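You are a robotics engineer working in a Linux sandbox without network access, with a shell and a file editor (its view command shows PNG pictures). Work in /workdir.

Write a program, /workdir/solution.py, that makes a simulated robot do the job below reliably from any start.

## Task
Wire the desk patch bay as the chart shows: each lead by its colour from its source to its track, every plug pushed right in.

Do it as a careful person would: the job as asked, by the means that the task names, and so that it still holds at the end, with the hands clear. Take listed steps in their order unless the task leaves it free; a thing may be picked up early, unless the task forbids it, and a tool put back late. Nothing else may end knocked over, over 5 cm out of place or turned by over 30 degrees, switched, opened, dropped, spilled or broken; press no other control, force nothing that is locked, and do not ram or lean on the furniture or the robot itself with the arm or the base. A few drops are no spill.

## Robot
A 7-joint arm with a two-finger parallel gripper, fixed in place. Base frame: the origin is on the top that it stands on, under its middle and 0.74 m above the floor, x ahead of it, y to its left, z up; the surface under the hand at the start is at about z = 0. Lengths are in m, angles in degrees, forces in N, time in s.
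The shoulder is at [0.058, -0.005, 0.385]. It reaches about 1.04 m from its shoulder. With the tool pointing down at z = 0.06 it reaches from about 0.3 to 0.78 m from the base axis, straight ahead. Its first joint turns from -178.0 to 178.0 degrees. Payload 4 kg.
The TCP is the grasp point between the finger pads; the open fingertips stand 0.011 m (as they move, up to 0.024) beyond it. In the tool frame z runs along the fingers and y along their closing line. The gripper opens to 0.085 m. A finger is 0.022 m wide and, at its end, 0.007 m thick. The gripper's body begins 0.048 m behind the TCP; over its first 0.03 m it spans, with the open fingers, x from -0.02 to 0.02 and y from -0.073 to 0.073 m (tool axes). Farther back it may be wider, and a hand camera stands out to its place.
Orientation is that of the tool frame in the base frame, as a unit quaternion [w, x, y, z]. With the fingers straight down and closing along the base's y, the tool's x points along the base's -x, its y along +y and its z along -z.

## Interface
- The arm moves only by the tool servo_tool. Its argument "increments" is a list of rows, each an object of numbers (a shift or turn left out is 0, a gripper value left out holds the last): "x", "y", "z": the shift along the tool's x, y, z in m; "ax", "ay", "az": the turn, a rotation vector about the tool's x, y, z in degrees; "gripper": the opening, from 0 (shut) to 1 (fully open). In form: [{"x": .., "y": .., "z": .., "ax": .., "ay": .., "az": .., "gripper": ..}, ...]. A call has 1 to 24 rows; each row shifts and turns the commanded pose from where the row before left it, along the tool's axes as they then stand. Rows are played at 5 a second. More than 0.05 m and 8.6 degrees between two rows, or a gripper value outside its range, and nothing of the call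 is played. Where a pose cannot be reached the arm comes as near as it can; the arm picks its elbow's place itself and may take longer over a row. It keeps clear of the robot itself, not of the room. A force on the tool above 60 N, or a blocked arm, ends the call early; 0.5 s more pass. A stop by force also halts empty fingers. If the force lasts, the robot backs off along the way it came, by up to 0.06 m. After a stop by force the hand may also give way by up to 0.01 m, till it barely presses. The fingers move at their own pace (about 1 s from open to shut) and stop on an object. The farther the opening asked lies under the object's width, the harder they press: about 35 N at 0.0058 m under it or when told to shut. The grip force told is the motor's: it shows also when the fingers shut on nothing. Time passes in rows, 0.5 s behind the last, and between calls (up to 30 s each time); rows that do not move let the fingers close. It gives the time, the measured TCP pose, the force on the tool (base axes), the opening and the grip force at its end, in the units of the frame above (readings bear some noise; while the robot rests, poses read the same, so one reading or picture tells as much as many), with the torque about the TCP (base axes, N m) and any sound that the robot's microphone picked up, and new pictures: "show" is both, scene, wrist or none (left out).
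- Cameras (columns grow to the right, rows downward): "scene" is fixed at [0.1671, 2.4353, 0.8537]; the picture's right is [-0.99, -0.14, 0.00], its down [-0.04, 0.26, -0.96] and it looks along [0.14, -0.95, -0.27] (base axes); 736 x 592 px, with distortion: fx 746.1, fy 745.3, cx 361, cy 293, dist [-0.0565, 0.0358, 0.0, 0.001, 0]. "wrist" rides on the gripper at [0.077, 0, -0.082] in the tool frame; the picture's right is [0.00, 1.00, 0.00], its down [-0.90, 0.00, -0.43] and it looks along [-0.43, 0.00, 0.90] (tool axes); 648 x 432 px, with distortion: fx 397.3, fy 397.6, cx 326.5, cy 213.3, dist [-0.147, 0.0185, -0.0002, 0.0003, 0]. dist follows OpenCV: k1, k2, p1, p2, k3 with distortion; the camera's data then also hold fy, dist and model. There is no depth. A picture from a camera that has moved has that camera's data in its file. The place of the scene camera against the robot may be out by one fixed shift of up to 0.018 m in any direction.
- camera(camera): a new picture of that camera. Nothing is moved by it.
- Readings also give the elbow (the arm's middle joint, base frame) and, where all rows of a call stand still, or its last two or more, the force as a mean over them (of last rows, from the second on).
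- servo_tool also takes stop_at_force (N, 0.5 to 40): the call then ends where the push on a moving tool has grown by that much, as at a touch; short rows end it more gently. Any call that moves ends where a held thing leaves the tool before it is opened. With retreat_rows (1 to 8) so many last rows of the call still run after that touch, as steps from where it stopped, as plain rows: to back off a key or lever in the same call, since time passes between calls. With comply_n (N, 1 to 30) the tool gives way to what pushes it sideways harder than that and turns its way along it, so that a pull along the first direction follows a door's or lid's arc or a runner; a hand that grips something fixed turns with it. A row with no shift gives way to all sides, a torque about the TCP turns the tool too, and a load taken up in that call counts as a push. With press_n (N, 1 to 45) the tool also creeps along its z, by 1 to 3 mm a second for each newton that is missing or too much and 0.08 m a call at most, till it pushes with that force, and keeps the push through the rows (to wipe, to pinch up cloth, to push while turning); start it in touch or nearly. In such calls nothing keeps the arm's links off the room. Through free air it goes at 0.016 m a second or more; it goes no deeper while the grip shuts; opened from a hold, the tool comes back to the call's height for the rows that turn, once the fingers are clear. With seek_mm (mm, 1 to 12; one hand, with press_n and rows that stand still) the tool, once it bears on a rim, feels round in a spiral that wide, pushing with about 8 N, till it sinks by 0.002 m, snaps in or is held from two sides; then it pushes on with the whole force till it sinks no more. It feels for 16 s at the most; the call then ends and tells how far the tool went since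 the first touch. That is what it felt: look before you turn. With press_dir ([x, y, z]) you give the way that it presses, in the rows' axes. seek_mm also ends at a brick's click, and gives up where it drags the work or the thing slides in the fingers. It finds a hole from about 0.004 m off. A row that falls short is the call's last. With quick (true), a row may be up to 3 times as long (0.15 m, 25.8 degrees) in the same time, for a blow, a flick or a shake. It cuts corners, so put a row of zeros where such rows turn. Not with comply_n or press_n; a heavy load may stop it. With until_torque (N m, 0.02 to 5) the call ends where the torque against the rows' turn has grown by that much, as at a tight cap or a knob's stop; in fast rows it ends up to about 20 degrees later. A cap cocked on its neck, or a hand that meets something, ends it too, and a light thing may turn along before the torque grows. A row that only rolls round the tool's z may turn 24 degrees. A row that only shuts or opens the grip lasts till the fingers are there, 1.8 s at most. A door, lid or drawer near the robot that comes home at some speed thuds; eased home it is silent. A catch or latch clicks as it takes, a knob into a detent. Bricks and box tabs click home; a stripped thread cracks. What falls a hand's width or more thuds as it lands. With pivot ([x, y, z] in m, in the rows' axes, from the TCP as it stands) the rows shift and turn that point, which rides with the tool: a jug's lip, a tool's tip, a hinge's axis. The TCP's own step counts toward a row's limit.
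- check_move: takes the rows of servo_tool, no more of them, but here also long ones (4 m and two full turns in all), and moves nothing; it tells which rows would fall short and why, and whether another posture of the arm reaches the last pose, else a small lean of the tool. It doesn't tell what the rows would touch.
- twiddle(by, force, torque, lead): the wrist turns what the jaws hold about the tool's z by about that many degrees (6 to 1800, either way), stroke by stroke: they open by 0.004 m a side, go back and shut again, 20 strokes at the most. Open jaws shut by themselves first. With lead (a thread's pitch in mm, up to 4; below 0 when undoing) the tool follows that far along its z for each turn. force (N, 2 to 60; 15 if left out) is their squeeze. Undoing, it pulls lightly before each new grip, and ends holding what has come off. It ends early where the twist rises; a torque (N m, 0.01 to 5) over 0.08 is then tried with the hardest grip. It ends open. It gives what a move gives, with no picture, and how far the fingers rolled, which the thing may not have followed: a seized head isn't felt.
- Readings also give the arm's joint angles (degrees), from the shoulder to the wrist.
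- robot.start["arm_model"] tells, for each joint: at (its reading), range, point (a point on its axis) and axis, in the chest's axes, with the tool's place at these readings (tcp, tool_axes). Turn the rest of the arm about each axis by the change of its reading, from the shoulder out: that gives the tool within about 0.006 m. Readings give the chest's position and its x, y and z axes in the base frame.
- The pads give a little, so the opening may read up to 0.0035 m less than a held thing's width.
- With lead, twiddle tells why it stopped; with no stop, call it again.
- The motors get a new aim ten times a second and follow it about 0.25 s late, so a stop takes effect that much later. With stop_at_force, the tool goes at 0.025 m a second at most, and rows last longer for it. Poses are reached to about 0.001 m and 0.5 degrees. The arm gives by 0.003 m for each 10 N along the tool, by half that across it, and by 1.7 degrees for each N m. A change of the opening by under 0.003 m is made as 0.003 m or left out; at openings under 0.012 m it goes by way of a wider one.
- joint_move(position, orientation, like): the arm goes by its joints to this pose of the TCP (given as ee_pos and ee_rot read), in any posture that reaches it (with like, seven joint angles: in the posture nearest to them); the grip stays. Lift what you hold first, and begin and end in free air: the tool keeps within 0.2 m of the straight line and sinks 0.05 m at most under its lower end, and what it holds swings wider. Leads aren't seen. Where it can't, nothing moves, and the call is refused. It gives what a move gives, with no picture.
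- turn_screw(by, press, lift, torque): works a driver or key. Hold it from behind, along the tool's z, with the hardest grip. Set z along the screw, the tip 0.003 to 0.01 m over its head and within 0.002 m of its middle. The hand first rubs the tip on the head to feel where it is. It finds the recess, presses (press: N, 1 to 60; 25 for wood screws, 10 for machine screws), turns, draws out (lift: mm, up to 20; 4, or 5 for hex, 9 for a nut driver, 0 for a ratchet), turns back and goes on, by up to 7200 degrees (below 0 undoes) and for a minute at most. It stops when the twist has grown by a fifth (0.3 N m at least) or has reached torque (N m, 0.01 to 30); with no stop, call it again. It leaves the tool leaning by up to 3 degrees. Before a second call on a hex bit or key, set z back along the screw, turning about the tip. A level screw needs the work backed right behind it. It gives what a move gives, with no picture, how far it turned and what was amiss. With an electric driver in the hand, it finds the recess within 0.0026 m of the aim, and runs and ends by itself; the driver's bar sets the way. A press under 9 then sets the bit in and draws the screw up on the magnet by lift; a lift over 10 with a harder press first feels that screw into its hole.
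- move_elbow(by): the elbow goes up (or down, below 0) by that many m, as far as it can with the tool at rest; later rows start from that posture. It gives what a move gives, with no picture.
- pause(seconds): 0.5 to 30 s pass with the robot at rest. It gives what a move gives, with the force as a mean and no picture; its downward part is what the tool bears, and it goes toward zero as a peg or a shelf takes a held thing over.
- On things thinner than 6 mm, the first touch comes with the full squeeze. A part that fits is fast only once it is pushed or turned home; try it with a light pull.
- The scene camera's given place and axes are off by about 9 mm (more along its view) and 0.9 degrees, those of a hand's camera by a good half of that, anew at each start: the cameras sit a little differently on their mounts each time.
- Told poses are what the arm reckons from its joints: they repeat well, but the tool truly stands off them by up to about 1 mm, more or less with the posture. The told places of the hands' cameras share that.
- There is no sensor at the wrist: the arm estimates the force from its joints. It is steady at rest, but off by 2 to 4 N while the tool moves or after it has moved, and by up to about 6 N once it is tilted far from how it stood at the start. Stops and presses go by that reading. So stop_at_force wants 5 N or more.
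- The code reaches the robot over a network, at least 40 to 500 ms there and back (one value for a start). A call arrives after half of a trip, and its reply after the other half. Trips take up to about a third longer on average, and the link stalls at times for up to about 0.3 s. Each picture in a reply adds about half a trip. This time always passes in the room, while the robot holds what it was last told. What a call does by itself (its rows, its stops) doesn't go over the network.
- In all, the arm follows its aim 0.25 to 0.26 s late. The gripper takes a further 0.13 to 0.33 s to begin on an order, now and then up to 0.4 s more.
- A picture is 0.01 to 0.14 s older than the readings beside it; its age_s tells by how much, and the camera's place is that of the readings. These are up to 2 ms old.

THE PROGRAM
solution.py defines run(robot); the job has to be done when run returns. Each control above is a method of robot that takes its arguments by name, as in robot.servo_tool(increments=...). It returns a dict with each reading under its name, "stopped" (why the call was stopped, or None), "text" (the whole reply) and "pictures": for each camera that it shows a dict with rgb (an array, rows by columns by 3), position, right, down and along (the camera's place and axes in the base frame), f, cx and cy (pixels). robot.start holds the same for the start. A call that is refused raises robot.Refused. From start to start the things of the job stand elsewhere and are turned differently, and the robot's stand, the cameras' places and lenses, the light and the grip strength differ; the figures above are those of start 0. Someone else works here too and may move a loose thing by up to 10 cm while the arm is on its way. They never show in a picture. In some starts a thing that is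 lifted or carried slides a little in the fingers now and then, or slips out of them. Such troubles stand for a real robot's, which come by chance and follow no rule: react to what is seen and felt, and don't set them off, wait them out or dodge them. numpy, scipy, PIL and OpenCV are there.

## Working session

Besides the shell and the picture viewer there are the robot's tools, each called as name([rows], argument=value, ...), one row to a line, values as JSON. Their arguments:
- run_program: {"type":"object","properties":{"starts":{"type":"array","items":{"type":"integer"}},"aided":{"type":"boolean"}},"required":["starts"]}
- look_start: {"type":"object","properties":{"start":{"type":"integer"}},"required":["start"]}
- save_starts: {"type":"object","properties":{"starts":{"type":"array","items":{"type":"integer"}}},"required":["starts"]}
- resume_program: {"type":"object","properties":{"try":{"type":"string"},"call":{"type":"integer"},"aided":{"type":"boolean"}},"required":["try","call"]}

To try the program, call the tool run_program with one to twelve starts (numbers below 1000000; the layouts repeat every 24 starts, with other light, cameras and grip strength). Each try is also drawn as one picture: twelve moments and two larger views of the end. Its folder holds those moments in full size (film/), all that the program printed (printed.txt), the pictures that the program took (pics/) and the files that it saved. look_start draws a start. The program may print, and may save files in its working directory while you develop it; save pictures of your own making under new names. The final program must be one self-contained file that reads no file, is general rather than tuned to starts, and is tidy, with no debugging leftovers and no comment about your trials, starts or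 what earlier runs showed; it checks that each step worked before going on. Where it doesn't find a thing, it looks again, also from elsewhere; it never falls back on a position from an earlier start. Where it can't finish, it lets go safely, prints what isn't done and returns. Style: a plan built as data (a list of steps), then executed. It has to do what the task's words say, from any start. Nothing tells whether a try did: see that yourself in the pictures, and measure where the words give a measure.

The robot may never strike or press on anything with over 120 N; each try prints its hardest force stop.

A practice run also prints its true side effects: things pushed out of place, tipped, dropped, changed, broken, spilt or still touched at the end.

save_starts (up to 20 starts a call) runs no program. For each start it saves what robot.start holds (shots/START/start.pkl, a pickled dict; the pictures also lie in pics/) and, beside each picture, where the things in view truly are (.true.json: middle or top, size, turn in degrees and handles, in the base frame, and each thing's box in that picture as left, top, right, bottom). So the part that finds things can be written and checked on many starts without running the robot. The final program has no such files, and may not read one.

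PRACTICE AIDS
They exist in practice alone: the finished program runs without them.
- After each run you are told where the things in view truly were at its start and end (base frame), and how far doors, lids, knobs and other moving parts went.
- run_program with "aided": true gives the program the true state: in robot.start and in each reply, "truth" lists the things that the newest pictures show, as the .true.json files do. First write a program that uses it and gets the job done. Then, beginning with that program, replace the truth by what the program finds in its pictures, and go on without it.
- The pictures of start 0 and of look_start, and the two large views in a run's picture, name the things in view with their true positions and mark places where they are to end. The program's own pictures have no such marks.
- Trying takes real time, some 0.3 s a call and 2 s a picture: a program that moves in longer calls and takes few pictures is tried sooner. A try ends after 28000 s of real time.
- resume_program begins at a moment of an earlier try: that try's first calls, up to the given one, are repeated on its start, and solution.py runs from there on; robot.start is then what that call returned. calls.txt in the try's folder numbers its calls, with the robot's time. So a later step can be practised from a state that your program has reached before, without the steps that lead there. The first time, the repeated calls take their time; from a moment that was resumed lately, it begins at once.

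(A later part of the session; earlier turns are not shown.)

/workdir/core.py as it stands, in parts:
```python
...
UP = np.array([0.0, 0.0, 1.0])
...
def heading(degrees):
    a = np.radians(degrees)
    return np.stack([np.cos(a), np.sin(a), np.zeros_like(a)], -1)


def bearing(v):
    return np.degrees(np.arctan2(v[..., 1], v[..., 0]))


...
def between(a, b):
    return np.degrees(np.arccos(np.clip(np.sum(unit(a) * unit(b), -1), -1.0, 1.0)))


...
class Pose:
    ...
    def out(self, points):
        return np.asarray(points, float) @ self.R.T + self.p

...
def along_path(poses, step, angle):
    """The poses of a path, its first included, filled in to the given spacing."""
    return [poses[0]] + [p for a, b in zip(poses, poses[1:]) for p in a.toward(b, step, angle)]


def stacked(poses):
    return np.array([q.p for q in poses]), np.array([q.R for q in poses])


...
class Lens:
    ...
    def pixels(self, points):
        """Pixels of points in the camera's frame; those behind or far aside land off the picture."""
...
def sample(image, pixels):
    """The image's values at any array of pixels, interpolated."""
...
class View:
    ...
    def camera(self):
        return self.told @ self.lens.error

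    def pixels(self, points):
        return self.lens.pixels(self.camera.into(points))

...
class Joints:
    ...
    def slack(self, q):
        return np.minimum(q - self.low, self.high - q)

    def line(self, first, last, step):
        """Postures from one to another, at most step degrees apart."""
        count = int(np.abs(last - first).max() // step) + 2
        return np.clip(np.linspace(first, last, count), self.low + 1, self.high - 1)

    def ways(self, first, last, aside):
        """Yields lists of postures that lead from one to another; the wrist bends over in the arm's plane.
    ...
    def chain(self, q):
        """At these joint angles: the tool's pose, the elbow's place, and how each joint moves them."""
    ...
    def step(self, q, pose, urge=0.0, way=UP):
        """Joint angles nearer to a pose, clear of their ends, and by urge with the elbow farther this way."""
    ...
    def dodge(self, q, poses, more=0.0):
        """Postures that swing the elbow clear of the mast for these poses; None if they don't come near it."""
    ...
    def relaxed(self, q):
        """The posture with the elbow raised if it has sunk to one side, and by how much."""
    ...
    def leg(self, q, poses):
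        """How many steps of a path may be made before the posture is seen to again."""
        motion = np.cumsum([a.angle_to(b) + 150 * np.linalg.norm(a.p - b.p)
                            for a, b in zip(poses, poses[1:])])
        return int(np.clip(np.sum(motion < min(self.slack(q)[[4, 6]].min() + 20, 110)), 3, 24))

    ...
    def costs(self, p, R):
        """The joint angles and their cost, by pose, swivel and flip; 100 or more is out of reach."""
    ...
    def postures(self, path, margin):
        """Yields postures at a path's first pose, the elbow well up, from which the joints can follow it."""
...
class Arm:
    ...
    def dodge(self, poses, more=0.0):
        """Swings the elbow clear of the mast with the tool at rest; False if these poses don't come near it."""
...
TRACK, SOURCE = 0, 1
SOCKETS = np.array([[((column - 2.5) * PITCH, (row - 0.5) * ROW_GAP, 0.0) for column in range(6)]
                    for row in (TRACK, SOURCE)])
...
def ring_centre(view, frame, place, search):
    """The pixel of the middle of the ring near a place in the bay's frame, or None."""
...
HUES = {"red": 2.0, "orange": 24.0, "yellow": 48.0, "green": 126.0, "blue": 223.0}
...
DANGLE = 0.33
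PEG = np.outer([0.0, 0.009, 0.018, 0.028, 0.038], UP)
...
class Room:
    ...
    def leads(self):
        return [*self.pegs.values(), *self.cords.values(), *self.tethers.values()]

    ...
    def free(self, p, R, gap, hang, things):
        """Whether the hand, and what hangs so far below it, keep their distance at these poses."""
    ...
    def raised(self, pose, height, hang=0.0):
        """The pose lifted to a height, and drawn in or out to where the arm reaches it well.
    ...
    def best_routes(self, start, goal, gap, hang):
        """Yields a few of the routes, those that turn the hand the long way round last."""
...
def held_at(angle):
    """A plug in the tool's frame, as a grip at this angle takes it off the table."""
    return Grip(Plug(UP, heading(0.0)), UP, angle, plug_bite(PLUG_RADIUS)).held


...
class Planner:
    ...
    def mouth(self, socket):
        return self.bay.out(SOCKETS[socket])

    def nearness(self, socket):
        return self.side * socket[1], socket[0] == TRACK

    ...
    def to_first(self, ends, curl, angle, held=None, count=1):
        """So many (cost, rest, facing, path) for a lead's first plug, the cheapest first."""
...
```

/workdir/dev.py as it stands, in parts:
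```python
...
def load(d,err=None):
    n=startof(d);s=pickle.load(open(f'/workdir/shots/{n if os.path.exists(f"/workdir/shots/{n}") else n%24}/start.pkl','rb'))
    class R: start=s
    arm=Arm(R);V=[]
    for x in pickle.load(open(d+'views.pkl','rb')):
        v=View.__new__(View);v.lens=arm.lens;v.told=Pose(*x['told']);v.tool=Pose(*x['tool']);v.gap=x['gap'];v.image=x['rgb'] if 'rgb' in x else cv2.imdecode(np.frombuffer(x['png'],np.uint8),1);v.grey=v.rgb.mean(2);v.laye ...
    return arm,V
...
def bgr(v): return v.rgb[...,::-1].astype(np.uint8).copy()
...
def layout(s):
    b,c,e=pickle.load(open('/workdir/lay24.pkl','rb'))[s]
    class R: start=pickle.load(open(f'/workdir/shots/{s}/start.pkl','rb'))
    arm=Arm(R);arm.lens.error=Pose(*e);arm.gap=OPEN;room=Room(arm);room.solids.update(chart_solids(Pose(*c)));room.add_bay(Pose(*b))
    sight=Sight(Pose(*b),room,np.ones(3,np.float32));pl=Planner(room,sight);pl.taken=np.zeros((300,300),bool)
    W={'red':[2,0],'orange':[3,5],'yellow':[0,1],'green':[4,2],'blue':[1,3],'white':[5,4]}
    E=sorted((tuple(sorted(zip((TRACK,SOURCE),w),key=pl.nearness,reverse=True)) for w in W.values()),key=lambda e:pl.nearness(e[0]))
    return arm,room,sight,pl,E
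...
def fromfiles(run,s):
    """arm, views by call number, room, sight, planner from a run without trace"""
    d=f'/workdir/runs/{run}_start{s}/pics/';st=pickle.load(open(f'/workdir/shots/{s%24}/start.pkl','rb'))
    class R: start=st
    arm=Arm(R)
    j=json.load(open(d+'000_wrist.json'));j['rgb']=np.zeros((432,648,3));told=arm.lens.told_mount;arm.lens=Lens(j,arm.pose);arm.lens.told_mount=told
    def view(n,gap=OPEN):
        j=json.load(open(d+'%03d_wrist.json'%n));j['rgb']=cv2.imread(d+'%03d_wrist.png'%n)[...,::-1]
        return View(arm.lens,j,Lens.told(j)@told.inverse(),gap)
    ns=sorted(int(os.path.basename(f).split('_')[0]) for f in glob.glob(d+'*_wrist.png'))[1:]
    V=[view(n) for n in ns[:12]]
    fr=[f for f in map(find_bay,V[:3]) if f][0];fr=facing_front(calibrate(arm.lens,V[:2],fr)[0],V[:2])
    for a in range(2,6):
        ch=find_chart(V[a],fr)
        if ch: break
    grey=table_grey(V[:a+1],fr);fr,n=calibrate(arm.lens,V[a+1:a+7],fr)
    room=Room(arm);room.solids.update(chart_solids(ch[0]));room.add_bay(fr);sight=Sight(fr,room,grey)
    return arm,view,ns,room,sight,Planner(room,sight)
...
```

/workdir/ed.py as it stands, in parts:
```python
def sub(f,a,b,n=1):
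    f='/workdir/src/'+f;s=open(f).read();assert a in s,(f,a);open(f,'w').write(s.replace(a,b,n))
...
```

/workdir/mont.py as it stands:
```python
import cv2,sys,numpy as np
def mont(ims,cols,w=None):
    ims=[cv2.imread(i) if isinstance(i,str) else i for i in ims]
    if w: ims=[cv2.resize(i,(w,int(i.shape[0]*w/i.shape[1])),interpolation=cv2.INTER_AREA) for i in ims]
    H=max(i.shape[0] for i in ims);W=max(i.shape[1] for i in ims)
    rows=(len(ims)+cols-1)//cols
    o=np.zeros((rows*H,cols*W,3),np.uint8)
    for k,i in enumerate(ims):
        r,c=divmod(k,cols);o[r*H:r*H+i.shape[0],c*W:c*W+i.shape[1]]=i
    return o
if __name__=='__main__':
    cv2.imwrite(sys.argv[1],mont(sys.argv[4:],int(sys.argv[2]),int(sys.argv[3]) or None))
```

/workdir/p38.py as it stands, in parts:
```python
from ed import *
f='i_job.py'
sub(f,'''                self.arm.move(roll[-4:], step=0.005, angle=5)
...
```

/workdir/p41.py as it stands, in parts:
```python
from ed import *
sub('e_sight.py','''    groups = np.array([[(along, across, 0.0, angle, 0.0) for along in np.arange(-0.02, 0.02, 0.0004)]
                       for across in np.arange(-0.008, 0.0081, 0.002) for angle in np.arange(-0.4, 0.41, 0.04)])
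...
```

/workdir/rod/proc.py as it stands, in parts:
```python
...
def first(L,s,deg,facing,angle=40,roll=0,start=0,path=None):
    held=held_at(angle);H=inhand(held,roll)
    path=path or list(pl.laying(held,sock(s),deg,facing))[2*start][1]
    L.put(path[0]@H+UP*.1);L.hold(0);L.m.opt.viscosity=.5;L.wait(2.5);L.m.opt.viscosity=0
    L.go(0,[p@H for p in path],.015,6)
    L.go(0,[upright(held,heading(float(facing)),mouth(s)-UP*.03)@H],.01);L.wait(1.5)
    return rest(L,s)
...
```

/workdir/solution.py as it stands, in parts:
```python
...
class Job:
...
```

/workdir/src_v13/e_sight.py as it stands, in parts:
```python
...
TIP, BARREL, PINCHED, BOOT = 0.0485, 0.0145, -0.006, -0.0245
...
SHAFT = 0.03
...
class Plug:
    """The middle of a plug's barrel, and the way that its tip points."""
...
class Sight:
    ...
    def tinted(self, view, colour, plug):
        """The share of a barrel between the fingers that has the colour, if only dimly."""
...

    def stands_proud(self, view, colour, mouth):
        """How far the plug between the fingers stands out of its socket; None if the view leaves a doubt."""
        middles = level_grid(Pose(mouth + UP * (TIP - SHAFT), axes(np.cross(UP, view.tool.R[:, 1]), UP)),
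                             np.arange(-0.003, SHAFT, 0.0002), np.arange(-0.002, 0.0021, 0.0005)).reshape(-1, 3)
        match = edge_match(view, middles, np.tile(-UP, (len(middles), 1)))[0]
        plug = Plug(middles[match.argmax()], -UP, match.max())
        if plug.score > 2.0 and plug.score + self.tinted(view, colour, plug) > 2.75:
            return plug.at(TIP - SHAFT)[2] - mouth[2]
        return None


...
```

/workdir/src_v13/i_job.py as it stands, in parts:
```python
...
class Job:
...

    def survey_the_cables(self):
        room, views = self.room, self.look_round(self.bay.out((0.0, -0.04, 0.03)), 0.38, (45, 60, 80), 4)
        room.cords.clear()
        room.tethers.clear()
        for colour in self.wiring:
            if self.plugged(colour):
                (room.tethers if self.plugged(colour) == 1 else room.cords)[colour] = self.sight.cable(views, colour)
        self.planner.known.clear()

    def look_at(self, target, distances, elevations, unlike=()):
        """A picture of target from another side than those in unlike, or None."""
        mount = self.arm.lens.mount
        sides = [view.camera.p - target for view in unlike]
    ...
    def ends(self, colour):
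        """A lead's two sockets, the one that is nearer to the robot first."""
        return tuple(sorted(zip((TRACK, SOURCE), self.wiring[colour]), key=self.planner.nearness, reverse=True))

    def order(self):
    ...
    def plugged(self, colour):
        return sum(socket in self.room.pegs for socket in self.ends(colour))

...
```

```bash
cd /workdir && cat > t97.py <<'EOF'
from dev import *
arm,room,sight,pl,E=layout(11)
for e in E[:-1]:
    for s in e: room.pegs[s]=pl.mouth(s)+PEG
e=E[-1];t=time.time();J=pl.joints
rc={(1, 345): 10, (1, 0): 10, (1, 15): 10, (1, 30): 9, (1, 45): 9, (1, 60): 9};pl.rest_costs=lambda e:rc
def why(q,path):
    poses=along_path(path,.03,7);n=len(poses)
    while len(poses)>1:
        d=J.dodge(q,poses);q=J.relaxed(q)[0] if d is None else [q,*d][-1];c=J.leg(q,poses)
        for pose in poses[1:c+1]:
            q,miss=J.step(J.step(q,pose)[0],pose)
            if miss>.04 or J.slack(q).min()<3 or q[3]<19: return 'fail',n-len(poses),n,pose.p.round(2),round(miss,3),q.round().tolist()
        poses=poses[c:]
    return 'ok',q.round().tolist()
print(J.low,J.high)
starts=[np.array(q,float) for q in ([70,25,0,80,0,70,90],[70,25,0,80,0,70,-60],[-20,20,0,85,0,70,0])]
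for a in (35,40,45,50):
  P=pl.to_first(e,1,None,held_at(a),16);print('angle',a,len(P))
  for c,rest,f,path in P[:3]:
    goal=path[0];then=[*path[1:],path[-1]+UP*-.04];perch=room.raised(goal,.42,DANGLE);r=next(room.best_routes(perch,goal,.013,DANGLE))
    q,cost=(x[0] for x in J.costs(*stacked([perch])));cost=cost+[0,1.]+(J.SWIVELS[:,None]/15)**2
    print(' ',round(c),rest.middle.round(2),perch.p.round(2),[(round(cost[:,k].min()),why(q[cost[:,k].argmin(),k],[perch,*r,*then])) for k in (0,1)])
    for po in J.postures([goal,*then],0.):
        o=[]
        for s0 in starts:
            ok=0
            for stops in J.ways(s0,po,bearing(room.perch-J.shoulder)):
                p,R=stacked([J.chain(x)[0] for u,w in zip([s0,*stops],stops) for x in J.line(u,w,5)])
                ok+=p[:,2].min()>min(p[0,2]-.03,.36) and room.free(p,R,.013,0.,room.leads())
            o.append(int(ok))
        print('     direct',po.round().tolist(),o,round(time.time()-t),flush=True)
EOF
timeout 40 python3 t97.py; grep -n "^HUES" -A2 src/*.py
```

```text
[-175. -126. -175.    2. -175. -117. -175.] [175. 126. 175. 145. 175. 117. 175.]
angle 35 3
  5 [ 0.48 -0.06  0.01] [ 0.56 -0.07  0.42] [(0, ('fail', 23, 53, array([0.45, 0.  , 0.16]), np.float64(0.049), [22.0, 30.0, 14.0, 133.0, -102.0, -8.0, -34.0])), (2, ('fail', 7, 53, array([ 0.56, -0.07,  0.38]), np.float64(0.009), [-37.0, 20.0, -34.0, 95.0, -173.0, -52.0, 105.0]))]
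     direct [-16.0, 11.0, -0.0, 108.0, -23.0, 36.0, -47.0] [4, 4, 2] 2
  6 [ 0.48 -0.06  0.01] [ 0.54 -0.05  0.42] [(0, ('fail', 0, 51, array([ 0.54, -0.05,  0.37]), np.float64(0.042), [-21.0, 6.0, -10.0, 122.0, -28.0, 15.0, -64.0])), (2, ('fail', 7, 51, array([ 0.54, -0.05,  0.37]), np.float64(0.042), [8.0, 5.0, 21.0, 122.0, 140.0, -17.0, 127.0]))]
     direct [-12.0, 6.0, 0.0, 122.0, -33.0, 16.0, -60.0] [5, 4, 2] 2
     direct [-12.0, 6.0, 0.0, 122.0, 147.0, -16.0, 120.0] [0, 0, 0] 3
  7 [ 0.48 -0.06  0.01] [ 0.53 -0.04  0.42] [(0, ('fail', 0, 49, array([ 0.53, -0.04,  0.37]), np.float64(0.054), [8.0, 4.0, 9.0, 127.0, 35.0, 10.0, -155.0])), (2, ('fail', 7, 49, array([ 0.53, -0.04,  0.37]), np.float64(0.055), [-19.0, 5.0, -19.0, 126.0, -133.0, -12.0, 14.0]))]
     direct [1.0, 4.0, 0.0, 133.0, 122.0, 11.0, 116.0] [4, 4, 2] 3
     direct [1.0, 4.0, 0.0, 133.0, -58.0, -11.0, -64.0] [0, 1, 0] 4
angle 40 4
  4 [ 0.22 -0.17  0.01] [ 0.29 -0.33  0.42] [(0, ('fail', 20, 53, array([ 0.27, -0.11,  0.14]), np.float64(0.005), [10.0, 32.0, 31.0, 141.0, -16.0, 15.0, -172.0])), (4, ('ok', [46.0, 63.0, 40.0, 108.0, 151.0, -65.0, -142.0]))]
     direct [-1.0, 16.0, 69.0, 105.0, 166.0, -79.0, 102.0] [0, 0, 0] 6
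  4 [ 0.22 -0.17  0.01] [ 0.29 -0.33  0.42] [(0, ('fail', 20, 53, array([ 0.27, -0.12,  0.16]), np.float64(0.004), [5.0, 26.0, 30.0, 140.0, -6.0, 21.0, -173.0])), (4, ('ok', [44.0, 62.0, 37.0, 108.0, 153.0, -63.0, -145.0]))]
     direct [-1.0, 16.0, 69.0, 105.0, 166.0, -79.0, 102.0] [0, 0, 0] 7
  13 [ 0.48 -0.06  0.01] [ 0.54 -0.06  0.42] [(0, ('fail', 0, 47, array([ 0.54, -0.06,  0.37]), np.float64(0.061), [-31.0, 7.0, -15.0, 121.0, -48.0, 20.0, -41.0])), (2, ('fail', 7, 47, array([ 0.54, -0.06,  0.37]), np.float64(0.055), [-2.0, 7.0, 17.0, 122.0, 123.0, -24.0, 147.0]))]
     direct [-17.0, 7.0, 0.0, 122.0, -53.0, 22.0, -37.0] [4, 4, 2] 7
angle 45 0
angle 50 4
  13 [ 0.4  -0.14  0.01] [ 0.46 -0.19  0.42] [(0, ('ok', [13.0, 63.0, 9.0, 98.0, -12.0, 70.0, 5.0])), (4, ('fail', 8, 43, array([ 0.46, -0.19,  0.37]), np.float64(0.018), [-93.0, 21.0, -69.0, 109.0, -175.0, -42.0, 102.0]))]
     direct [-44.0, 7.0, 0.0, 115.0, -40.0, 44.0, -34.0] [3, 2, 2] 10
  14 [ 0.4  -0.14  0.01] [ 0.46 -0.19  0.42] [(0, ('ok', [7.0, 63.0, -0.0, 97.0, -5.0, 69.0, -3.0])), (4, ('fail', 8, 43, array([ 0.46, -0.19,  0.37]), np.float64(0.018), [-93.0, 21.0, -69.0, 109.0, -175.0, -42.0, 102.0]))]
     direct [-44.0, 7.0, 0.0, 115.0, -40.0, 44.0, -34.0] [3, 2, 2] 10
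  17 [ 0.45 -0.11  0.01] [ 0.5  -0.12  0.42] [(0, ('fail', 0, 46, array([ 0.5 , -0.12,  0.37]), np.float64(0.043), [-39.0, 6.0, -9.0, 121.0, -48.0, 29.0, -42.0])), (2, ('fail', 11, 46, array([ 0.5 , -0.12,  0.37]), np.float64(0.043), [-14.0, 6.0, 22.0, 127.0, 107.0, -32.0, 165.0]))]
     direct [-34.0, 6.0, -0.0, 127.0, -71.0, 30.0, -17.0] [4, 4, 2] 11
src/d_chart.py:4:HUES = {"red": 2.0, "orange": 24.0, "yellow": 48.0, "green": 126.0, "blue": 223.0}
src/d_chart.py-5-COLOURS = [*HUES, "white"]
src/d_chart.py-6-CHART_LEAN = Pose(UP * 0.17, turn((1, 0, 0), 60))
```

```bash
cd /workdir && cat > p43.py <<'EOF'
from ed import *
sub('e_sight.py','''    def stands_proud(self, view, colour, mouth):
''','''    def vacant(self, view, colour, socket):
        """Whether a socket shows its whole ring round a dark hole, and no barrel of the colour over it."""
        if ring_centre(view, self.bay, SOCKETS[socket], 0.003) is None:
            return False
        mouth, spokes = self.bay.out(SOCKETS[socket]), heading(np.arange(0.0, 360.0, 30.0))
        hole, inner, outer = (sample(view.grey, view.pixels(mouth + r * spokes)) for r in (0.001, 0.0062, 0.0075))
        return hole.mean() / 0.7 < np.median(outer) < inner.min() / 0.85 and (
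            colour not in HUES or self.tinted(view, colour, Plug(mouth + UP * (TIP - SHAFT), -UP)) < 0.2)

    def stands_proud(self, view, colour, mouth):
''')
sub('i_job.py','''    def survey_the_cables(self):
''','''    def survey_the_cables(self):
        """Notes how the cables run, and which plugs have come out again."""
''')
sub('i_job.py','''        for colour in self.wiring:
            if self.plugged(colour):
                (room''','''        for colour in self.wiring:
            for socket in self.ends(colour):
                if socket in room.pegs and sum(self.sight.vacant(view, colour, socket) for view in views) > 1:
                    print(f"Setback: one of the {colour} plugs has come out")
                    del room.pegs[socket]
                    self.proud.pop(socket, None)
            if self.plugged(colour):
                (room''')
sub('i_job.py','''        """A lead's two sockets, the one that is nearer to the robot first."""
        return tuple(sorted(zip((TRACK, SOURCE), self.wiring[colour]), key=self.planner.nearness, reverse=True))
''','''        """A lead's two sockets: first the one that alone has its plug, or else the one nearer to the robot."""
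        return tuple(sorted(zip((TRACK, SOURCE), self.wiring[colour]), reverse=True,
                            key=lambda socket: (socket in self.room.pegs, self.planner.nearness(socket))))
''')
EOF
python3 p43.py && ./build.sh && cat > t98.py <<'EOF'
from dev import *
import sys
W={'red':[2,0],'orange':[3,5],'yellow':[0,1],'green':[4,2],'blue':[1,3],'white':[5,4]}
for s in map(int,sys.argv[1:]):
    arm,view,ns,room,sight,pl=fromfiles('058',s);res={};n=0;d=f'runs/058_start{s}/pics/'
    for k in ns[:330]:
        p=np.array(json.load(open(d+'%03d_wrist.json'%k))['position'])
        if p[2]<.25 or np.linalg.norm(p-pl.bay.p)>.5: continue
        v=view(k);n+=1
        for c,e in W.items():
            for so in zip((TRACK,SOURCE),e): res.setdefault(c[:3]+'TS'[so[0]]+str(so[1]),[]).append('.x'[bool(sight.vacant(v,c,so))])
    print(s,n)
    for k,r in res.items(): print(k,''.join(r),flush=True)
EOF
(timeout 70 python3 t98.py 71 67 69 > o1.txt 2>&1 &); timeout 70 python3 t98.py 68 70 59 > o2.txt 2>&1; sleep 2; cat o1.txt o2.txt
```

```text
71 192
redT2 .x.x.xx........xxxx.xxxx.x......................................................................................................................................................................
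redS0 xxxx....x...xx..xxx..xxx...xxxxx................................................................................................................................................................
oraT3 xxx..xx.x....x.x.xx..xxxxx..x.xxxx.xx...x......x.xx..xx..x....xxxx..x....xx.....x.xxx...x...x.xxx...............................................................................................
oraS5 xxx...x.xxxx....x.x..xxxxx..xx.xxxx.x..........xx.x..xxxxx....x.xx..x....x..xx..xx.x............................................................................................................
yelT0 xxx....xx...xx..xxx.x...........................................................................................................................................................................
yelS1 .xxx.x..x.......................................................................................................................................................................................
greT4 xxxx.xx.x.x..x.xxxx..xx.xx..xxxxxxxxx...x......xxxx.xxx.xx....xxxx..x....x.................................................x..x.....xxxx.x..xxxx..x.xxx.x.x.x.xxx.xx..x.xxxxxxx.xx.......x......
greS2 .x.x.xxx.......xxxx..xxx.x.xxxxxxxxxx..........xxxx...xx.x.....x..........xx.x..................................................................................................................
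bluT1 .xxx.x.x........xxx.xxxx....xxxxxxxxx..........xx.x.x...........................................................................................................................................
bluS3 xxx..xx.x.x..x.xxxx..xxxxx..x.xxxx.xx...x.......................................................................................................................................................
whiT5 xxxx.xx..xx....xxxx..xx.xx..xxxx.xxxx..........xxxx..xx.xx....xxx...x....xxxx..xxxxxx...x...xxxx.x.xxx.x........................................................................................
whiS4 xxxx.xx.x.x....xxxx..xxxxx..xxxxxxxxx..........xxxx..xx.xx....xxxx.......xxxx...xxxxx.......xxxx.xx..xxxx...xxx..x..xxxx...x.....x...x...x..xxx.x.x..xx..x...xxxxxx...x......xx.xxxxxx.x........
67 170
redT2 x.xxxxxx..x..x.x...........xxxx.x..x.x....................................................................................................................................
redS0 ..x.xxxx..x..x..............x....xxx............xx........................................................................................................................
oraT3 x.xx.xxx..xx.x.xx..........x.xx.x.xxx..........x......xxx...x.......x.........xx.xxxxx........x......x.x........xx.x.........x....xx..x...................................
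oraS5 x.x...x....x...x............xx..xxx.xx...........x...xxxx...........x........xx..x.x.x.xx.......x...xx.x....x........xx...................................................
yelT0 ..xx..xx..xx.x.x...........xxxx...........................................................................................................................................
yelS1 x.xxxxxx..xx.x.x..........................................................................................................................................................
greT4 x.xxx.xx..xx.x.xx..........xxx...xxxx..........x.xx..xxxx...x...............xxx..xxxxxxxx.................................................................................
greS2 x.xxxxxx..xx.x.x...........xxxx.xxxxx...........x.x.................x.......xxxx..x.x.xx.......x.x........................................................................
bluT1 ..x.xxxx..x....xx........x..x.x.xxxx.x..........xxx..xxxx...........x.......xx.x..........................................................................................
bluS3 x.xx.xxx..xx.x.xx..........x.xx.xxxxxx.........x..x...xxx...x.......x.....................................................................................................
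whiT5 x.x.x.x...xx...xx..........xxx...xx.xx.........xxx...xxxx...........x.......x....xxxxx.x......xxx..xxxxx...xx......x.xxx....xxxx..xx.x.xxxx...............................
whiS4 x.xxx.xx...x.x.x...........xxxx.xxxxxx.........x.xx..xxxx...x.......x.......xxxx.xx...xx......x.x...x.x.....x.x.xx...x......x..x..xxx.....x.....xx....x.x.x.x.....xxx..x..
69 115
redT2 ..xx...........x.xxxxxxx.xxxxx.xxx.xxxxx.x.xx.x.xx..xxx.x....x..xxx.x.xxx..xx...x....x.............................
redS0 xxx......x......xxxx.xxx.xxxx.xxxx...xxxx..xx..xxx..xxx.x......xx.xxx.x.xxxxx......................................
oraT3 ...x.x.........xxxxx.xxx....x......................................................................................
oraS5 xxx..xxxxx...x.x.x...xx.x...xxx.....xxxx.x.........................................................................
yelT0 xxx......x.....xxxxx.xxxxx.xxxxxxx...xxxxx.xx.xxxx..xxxxx....xxx.....xxx.xxxx.........xxx.xxxx.....................
yelS1 xxx......x.....xxxxx.xxxxxxxxxxxxx...xxxxx.xx.xxxx..xxxxx....x.xx.x..xxxxx.xx........xxxx.x.xxx..........x.x.......
greT4 xxxx.xx..x.xx..xxxx..xxxx...xxx.xx..xxxx.xxxx....x.x...............................................................
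greS2 xxxx...........xxxx..xxx.x.xxx.xxx....xxxx.xx......................................................................
bluT1 xxx......x.....x.xxxxxxxxx.xxxxxxx..xxxxxx.xx.xxxx.xxxxxx..........................................................
bluS3 .xxx..xx.......xxxx..xxx.x.xxxxxxx....xxxxxxx.xx.x..xx..x.............xx...........................................
whiT5 xx...xxxxx.xx..xxxx................................................................................................
whiS4 xxx...x..x.........................................................................................................
68 141
redT2 xx.x.xx........xxx....x.xx..xxxxx...x...xxxxxx.xxx.....x.xx.xx.xx.....x..x....xxxx.x...x..x...x.xxxxx......x......x..........................
redS0 xxxx...........xx......xxx..xxx.xxx.x.x.xxxxxxxx..x....xxxx.xxxxx..xxx....xxxxxxxx.x....xxx....xxxx.xxxx.x.xx................................
oraT3 xxxxxxx.x.......xx....xxxx..xxxxx..x.....xxxx..x.xx..........................................................................................
oraS5 xx.xxx..xx.....x.x.x...xxx...xx.x.......xx............xxxxx..................................................................................
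yelT0 xxxxx..........xx.....xxxx.xxxx.xxx.xxxxx.xxxxxxxxx....xxxx.xxxxx..xxxx..xxx.xxxxx.x...xxx.xx..x....xx.x.x.xx.x...xx.x.xx....................
yelS1 xxxxxxx.x......xx.....xxxx..xxxxx...x.x.xxx.x..xx.x....xxxx.xxxxx..xx.x..xxx..xxxxx....xxx..x.xxx.xxxxxx...x......xxxx.xxxx..x.x..xxx..x.....
greT4 xxxxxxx.xx....x..xx...xxxx..xxx.x.......x.x..x...xx...xxx.x..x.xx...xx...x...................................................................
greS2 xx.xxxx........xx.....xxxx..xxxxx...x...xxx.x...xxx....x.xx.xx.xx...x.x......................................................................
bluT1 xxxxxxx.x......xx.....xxxx..xxxxx...x.x.xxxxxxxxx.x....xxxxxxxxxx..x.xx..xxxxxxxxxxx.........................................................
bluS3 xxx.xxx.xx......x.....xxxx..xxxxx........xx.x....xx....xxxx.xxxxx...xxx..xx.....x.x....xx....x...xx..........................................
whiT5 .x.x.xx.xx..x.xx.xx...xxxx...................................................................................................x.x.............
whiS4 xxxxx.x.xx.....x.x...........................................................................................................................
70 121
redT2 x.....xxxx...xxxxxxx.x....xxxxxxx.xxxxx..................................................................................
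redS0 .xx...xxxx..xxx.xxxxx.x..xxx.xxxxxxx........xx...........................................................................
oraT3 x.....x.xx..xxxxxxxxxx...xxxxxxxxxxxxxx......x.xx.xx.xx....x....xx.xxx.......x...xx...xxxx.xxx...x.......................
oraS5 ...xx..xxx..xxx...xxx....xxx...xxxxxx.x.....x.xx..xxx.x......xx.xxxxxx.x......xx.x.xx.xx.x...x...........................
yelT0 x.x...xxxx.xxxxxxxxxxxxx.xxxxxxx.........................................................................................
yelS1 .xx......................................................................................................................
greT4 xx....x.xx..xxxx..xxxxx..xxxx..xxxxxxxx.....xxxx..xxx.x....x.xx.xxxxxxxx.................................................
greS2 x.x...xxxx..xxxx.xxxxx...xxxxxxxx.xxxxx......xxxx.xx.x.......x.x....xxxx.....xxxx........................................
bluT1 ..x...xxxx.x.xxxxxxx.xxx..xxxxxx.xxxxxx.....xxx.x..xxxx......xxxx........................................................
bluS3 x..x..xxxx..xxxxx.xxxx...xxxxx.xxxxxxxx......x.xx.xx.xx....x.............................................................
whiT5 .x.x..xxxx..xxx...xxx.x..xxx...xxxxxx.x.....xxxx...xx.x..x...xx.xxxxxx.x..x..xxx.x.xx.xxx.xxxx....xx...xxx.x.x...........
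whiS4 .x.xx.xxxx..xxxx..xxxxx..xxxx..xxxxxxxx......xxxx.xxxxx......xx.xx.xxxxx.....xxx.x.xx.xx.x.x.x...xxx...xxxxx.x.x.xx.x....
59 150
redT2 .....x...x....x..........xx.....x....x................................................................................................................
redS0 .x.xx....x...x...................x.x..................................................................................................................
oraT3 .x...x...x....x..........xx.x..xxx...x.....xx...x.x..x......................x........xxx.....xxx.............x......x.........xx.xx....x..............
oraS5 .x.x.....x.x..x...........x.x..x.x.x........x..x..x..x.............x.x..x...x...x.x.x.xx......xx...........x.x....xxx............x....................
yelT0 .x.x......................x...........................................................................................................................
yelS1 .x.x.x........x.......................................................................................................................................
greT4 .x.x.....x.x..x..........xx.x..x.x..........x..xx.x.xx............xx.x..x..xx...x.x...x.......xx......................................................
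greS2 .....x........x...........x.x..xx....x.....xx........x.............xxx..x.......x......x......x..............x....xxx.................................
bluT1 .....x...x....x..........x......x..x.x..........x...x.x.....x.....x................x..................................................................
bluS3 .x...x...x.x..x...........x.x..xxx...x......x..xx....x................................................................................................
whiT5 .x.x.x.....x..x..........xx.x..x.x...x.....xx..x..x..x............xx.x..x...x...x.xx...x......xx...........x.x...xxxx......x..x.x...x..x.........xx..x
whiS4 .x.........x..x..........xx.x..xxx.x........x...x.x.xx......x...........x..xx...x.x.x.xx......xx.................xx...........x.xx.....x.........x...x
```

```bash
cd /workdir && cat > t99.py <<'EOF'
from dev import *
arm,view,ns,room,sight,pl=fromfiles('058',68);d='runs/058_start68/pics/';so=(TRACK,5);m=pl.mouth(so);ims=[]
for k in ns[-60:]:
    p=np.array(json.load(open(d+'%03d_wrist.json'%k))['position'])
    if p[2]<.25 or np.linalg.norm(p-pl.bay.p)>.5: continue
    v=view(k)
    if sight.vacant(v,'white',so):
        x,y=v.pixels(m[None])[0].astype(int);print(k,round(between(v.camera.p-m,UP)),x,y)
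        ims.append(cv2.resize(cv2.getRectSubPix(bgr(v),(80,80),(float(x),float(y))),None,fx=4,fy=4,interpolation=cv2.INTER_CUBIC))
cv2.imwrite('v/a.png',mont(ims,2))
EOF
timeout 40 python3 t99.py
```

```text
1290 6 186 131
1302 5 193 132
```

View /workdir/v/a.png

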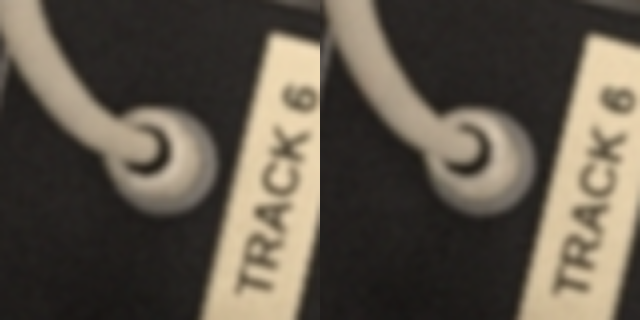

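```bash
cd /workdir && cat > p44.py <<'EOF'
from ed import *
sub('e_sight.py','''        """Whether a socket shows its whole ring round a dark hole, and no barrel of the colour over it."""
        if ring_centre(view, self.bay, SOCKETS[socket], 0.003) is None:
            return False
        mouth, spokes = self.bay.out(SOCKETS[socket]), heading(np.arange(0.0, 360.0, 30.0))
''','''        """Whether a socket shows its whole ring round a dark hole, and no barrel of the colour over it.

        A view from straight above doesn't tell, since a plug's boot looks like the hole.
        """
        mouth, spokes = self.bay.out(SOCKETS[socket]), heading(np.arange(0.0, 360.0, 30.0))
        if between(view.camera.p - mouth, UP) < 14 or ring_centre(view, self.bay, SOCKETS[socket], 0.003) is None:
            return False
''')
EOF
python3 p44.py && ./build.sh && awk 'length>120' solution.py | wc -l && rm -rf src_v14 && cp -r src src_v14 && cp solution.py final_v14.py && cat > t100.py <<'EOF'
from dev import *
W={'red':[2,0],'orange':[3,5],'yellow':[0,1],'green':[4,2],'blue':[1,3],'white':[5,4]}
arm,view,ns,room,sight,pl=fromfiles('058',71)
job=Job.__new__(Job);job.arm,job.room,job.sight,job.planner,job.bay,job.wiring,job.proud=arm,room,sight,pl,pl.bay,W,{}
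for r in (0,1):
    for c in range(6):
        if (r,c)!=(SOURCE,4): room.pegs[r,c]=pl.mouth((r,c))+PEG
print([job.ends(c) for c in W])
job.look_round=lambda *a:[view(n) for n in (1479,1482,1486,1489)]
job.survey_the_cables();print(job.ends('green'),job.plugged('green'),list(room.cords),list(room.tethers))
EOF
timeout 40 python3 t100.py
```

```text
0
[((0, 2), (1, 0)), ((1, 5), (0, 3)), ((1, 1), (0, 0)), ((0, 4), (1, 2)), ((1, 3), (0, 1)), ((0, 5), (1, 4))]
Setback: one of the green plugs has come out
((1, 2), (0, 4)) 1 ['red', 'orange', 'yellow', 'blue'] ['green', 'white']
```

run_program(starts=[72,73,74], aided=false)

```text
start 72: the program ran to its end; ended at 3134 s after 1694 calls; force stops 0; side effects: none; picture: runs/059_start72/film.png
truly, at the start (base frame, m): red patch lead middle [0.79, -0.105, 0.003]; red plug middle [0.743, 0.003, 0.006], turned -146.0 degrees; red plug middle [0.706, -0.022, 0.006], turned -146.0 degrees; yellow patch lead middle [0.29, -0.167, 0.003]; yellow plug middle [0.307, -0.051, 0.006], turned -154.0 degrees; yellow plug middle [0.266, -0.07, 0.006], turned -154.0 degrees; green patch lead middle [0.95, -0.222, 0.003]; green plug middle [0.931, -0.106, 0.006], turned -160.0 degrees; green plug middle [0.889, -0.121, 0.006], turned -160.0 degrees; blue patch lead middle [0.184, -0.148, 0.003]; blue plug middle [0.18, -0.03, 0.006], turned -167.0 degrees; white patch lead middle [0.134, -0.256, 0.004]; white plug middle [0.173, -0.145, 0.007], turned 171.0 degrees; orange patch lead middle [0.654, -0.148, 0.003]; orange plug middle [0.65, -0.048, 0.006], turned 171.0 degrees; orange plug middle [0.605, -0.041, 0.006], turned 171.0 degrees
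truly, at the end (base frame, m): red patch lead middle [0.571, -0.171, 0.148]; red plug middle [0.504, -0.178, 0.052], turned -35.0 degrees; red plug middle [0.6, -0.242, 0.052], turned 40.0 degrees; yellow patch lead middle [0.594, -0.227, 0.089]; yellow plug middle [0.6, -0.178, 0.052], turned -36.0 degrees; yellow plug middle [0.552, -0.242, 0.052], turned -36.0 degrees; green patch lead middle [0.485, -0.181, 0.123]; green plug middle [0.408, -0.178, 0.052], turned -38.0 degrees; green plug middle [0.504, -0.242, 0.052], turned 43.0 degrees; blue patch lead middle [0.51, -0.184, 0.084]; blue plug middle [0.552, -0.178, 0.052], turned 94.0 degrees; blue plug middle [0.456, -0.242, 0.052], turned -6.0 degrees; white patch lead middle [0.416, -0.168, 0.114]; white plug middle [0.36, -0.178, 0.052], turned -63.0 degrees; white plug middle [0.408, -0.242, 0.052], turned 90.0 degrees; orange patch lead middle [0.416, -0.185, 0.093]
Setback: put in the second red plug: there is no way to the red lead's second socket
Setback: put in the first orange plug: the fingers came down on something
Setback: put in the first orange plug: the fingers came down on something
Setback: put in the second orange plug: the fingers shut to 0.0 mm
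Setback: put in the second orange plug: the orange lead is not where it was
Setback: put in the first white plug: there is no way to the white lead's first socket

start 73: the program ran to its end; ended at 2403 s after 1320 calls; force stops 0; side effects: none; picture: runs/059_start73/film.png
truly, at the start (base frame, m): red patch lead middle [0.409, 0.105, 0.003]; red plug middle [0.307, 0.046, 0.006], turned -49.0 degrees; red plug middle [0.336, 0.012, 0.006], turned -49.0 degrees; yellow patch lead middle [0.679, -0.316, 0.003]; yellow plug middle [0.565, -0.319, 0.006], turned -44.0 degrees; yellow plug middle [0.598, -0.35, 0.006], turned -44.0 degrees; green patch lead middle [0.368, 0.213, 0.003]; green plug middle [0.252, 0.19, 0.006], turned -67.0 degrees; green plug middle [0.269, 0.148, 0.006], turned -68.0 degrees; blue patch lead middle [0.818, -0.509, 0.003]; blue plug middle [0.701, -0.523, 0.006], turned -73.0 degrees; blue plug middle [0.714, -0.565, 0.006], turned -73.0 degrees; white patch lead middle [0.932, -0.267, 0.003]; white plug middle [0.824, -0.314, 0.006], turned -55.0 degrees; white plug middle [0.849, -0.351, 0.006], turned -55.0 degrees; orange patch lead middle [0.384, -0.049, 0.003]
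truly, at the end (base frame, m): red patch lead middle [0.559, -0.103, 0.157]; red plug middle [0.525, -0.041, 0.052], turned 166.0 degrees; red plug middle [0.547, -0.154, 0.052], turned -77.0 degrees; yellow patch lead middle [0.473, -0.063, 0.123]; yellow plug middle [0.558, -0.075, 0.052], turned 95.0 degrees; yellow plug middle [0.48, -0.086, 0.052], turned -148.0 degrees; green patch lead middle [0.607, -0.186, 0.093]; green plug middle [0.592, -0.109, 0.052], turned 146.0 degrees; green plug middle [0.615, -0.222, 0.052], turned -5.0 degrees; blue patch lead middle [0.563, -0.15, 0.123]; blue plug middle [0.627, -0.143, 0.052], turned 97.0 degrees; blue plug middle [0.513, -0.12, 0.052], turned 166.0 degrees; white patch lead middle [0.665, -0.224, 0.165]; white plug middle [0.66, -0.177, 0.052], turned 163.0 degrees; white plug middle [0.649, -0.256, 0.052], turned -2.0 degrees; orange patch lead middle [0.629, -0.236, 0.152]
Setback: put in the second orange plug: there is no way to the orange lead's second socket

start 74: the program ran to its end; ended at 2404 s after 1348 calls; force stops 0; side effects: none; picture: runs/059_start74/film.png
truly, at the start (base frame, m): red patch lead middle [0.39, 0.155, 0.005]; red plug middle [0.272, 0.158, 0.006], turned -81.0 degrees; red plug middle [0.278, 0.119, 0.007], turned -81.0 degrees; yellow patch lead middle [0.688, -0.288, 0.003]; yellow plug middle [0.57, -0.287, 0.006], turned -80.0 degrees; yellow plug middle [0.579, -0.331, 0.006], turned -80.0 degrees; green patch lead middle [0.333, 0.24, 0.003]; green plug middle [0.216, 0.246, 0.006], turned -82.0 degrees; green plug middle [0.222, 0.202, 0.006], turned -82.0 degrees; blue patch lead middle [0.803, -0.395, 0.003]; blue plug middle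 [0.698, -0.45, 0.006], turned -52.0 degrees; blue plug middle [0.726, -0.485, 0.006], turned -52.0 degrees; white patch lead middle [0.802, -0.229, 0.004]; white plug middle [0.71, -0.301, 0.008], turned -39.0 degrees; white plug middle [0.74, -0.33, 0.006], turned -42.0 degrees; orange patch lead middle [0.384, 0.116, 0.003]
truly, at the end (base frame, m): red patch lead middle [0.457, -0.056, 0.081]; red plug middle [0.454, 0.03, 0.052], turned 150.0 degrees; red plug middle [0.476, -0.083, 0.052], turned -16.0 degrees; yellow patch lead middle [0.439, -0.062, 0.131]; yellow plug middle [0.488, -0.004, 0.052], turned 92.0 degrees; yellow plug middle [0.409, -0.015, 0.052], turned -156.0 degrees; green patch lead middle [0.545, -0.091, 0.136]; green plug middle [0.522, -0.038, 0.052], turned 150.0 degrees; green plug middle [0.544, -0.152, 0.052], turned -153.0 degrees; blue patch lead middle [0.49, -0.1, 0.086]; blue plug middle [0.556, -0.072, 0.052], turned 68.0 degrees; blue plug middle [0.443, -0.05, 0.052], turned 169.0 degrees; white patch lead middle [0.603, -0.132, 0.097]; white plug middle [0.59, -0.106, 0.052], turned 162.0 degrees; white plug middle [0.578, -0.185, 0.052], turned -5.0 degrees; orange patch lead middle [0.564, -0.084, 0.13]
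Setback: put in the second blue plug: a move was stopped: stopped in row 7: the arm was blocked; the commanded pose is now the measured one
Setback: put in the second yellow plug: there is no way to the yellow lead's second socket
```

```bash
cd /workdir && cmp solution.py final_v14.py && echo same && cat > t101.py <<'EOF'
from dev import *
ims=[]
for run,s in (('058',67),('058',68),('058',69),('058',70),('059',72),('059',73),('059',74)):
    d=f'runs/{run}_start{s}/pics/';ns=sorted(int(os.path.basename(f).split('_')[0]) for f in glob.glob(d+'*_wrist.png'))
    for n in ns[-4:]:
        im=cv2.imread(d+'%03d_wrist.png'%n)[10:290,110:540].copy();cv2.putText(im,f'{s}:{n}',(3,14),0,.5,(0,255,255),1);ims.append(im)
cv2.imwrite('v/a.png',mont(ims[:16],4));cv2.imwrite('v/b.png',mont(ims[16:],4))
EOF
timeout 40 python3 t101.py; for s in 72 73 74; do head -c 0 /dev/null; grep -c "Not done" runs/059_start$s/printed.txt; done
```

```text
same
0
0
0
```

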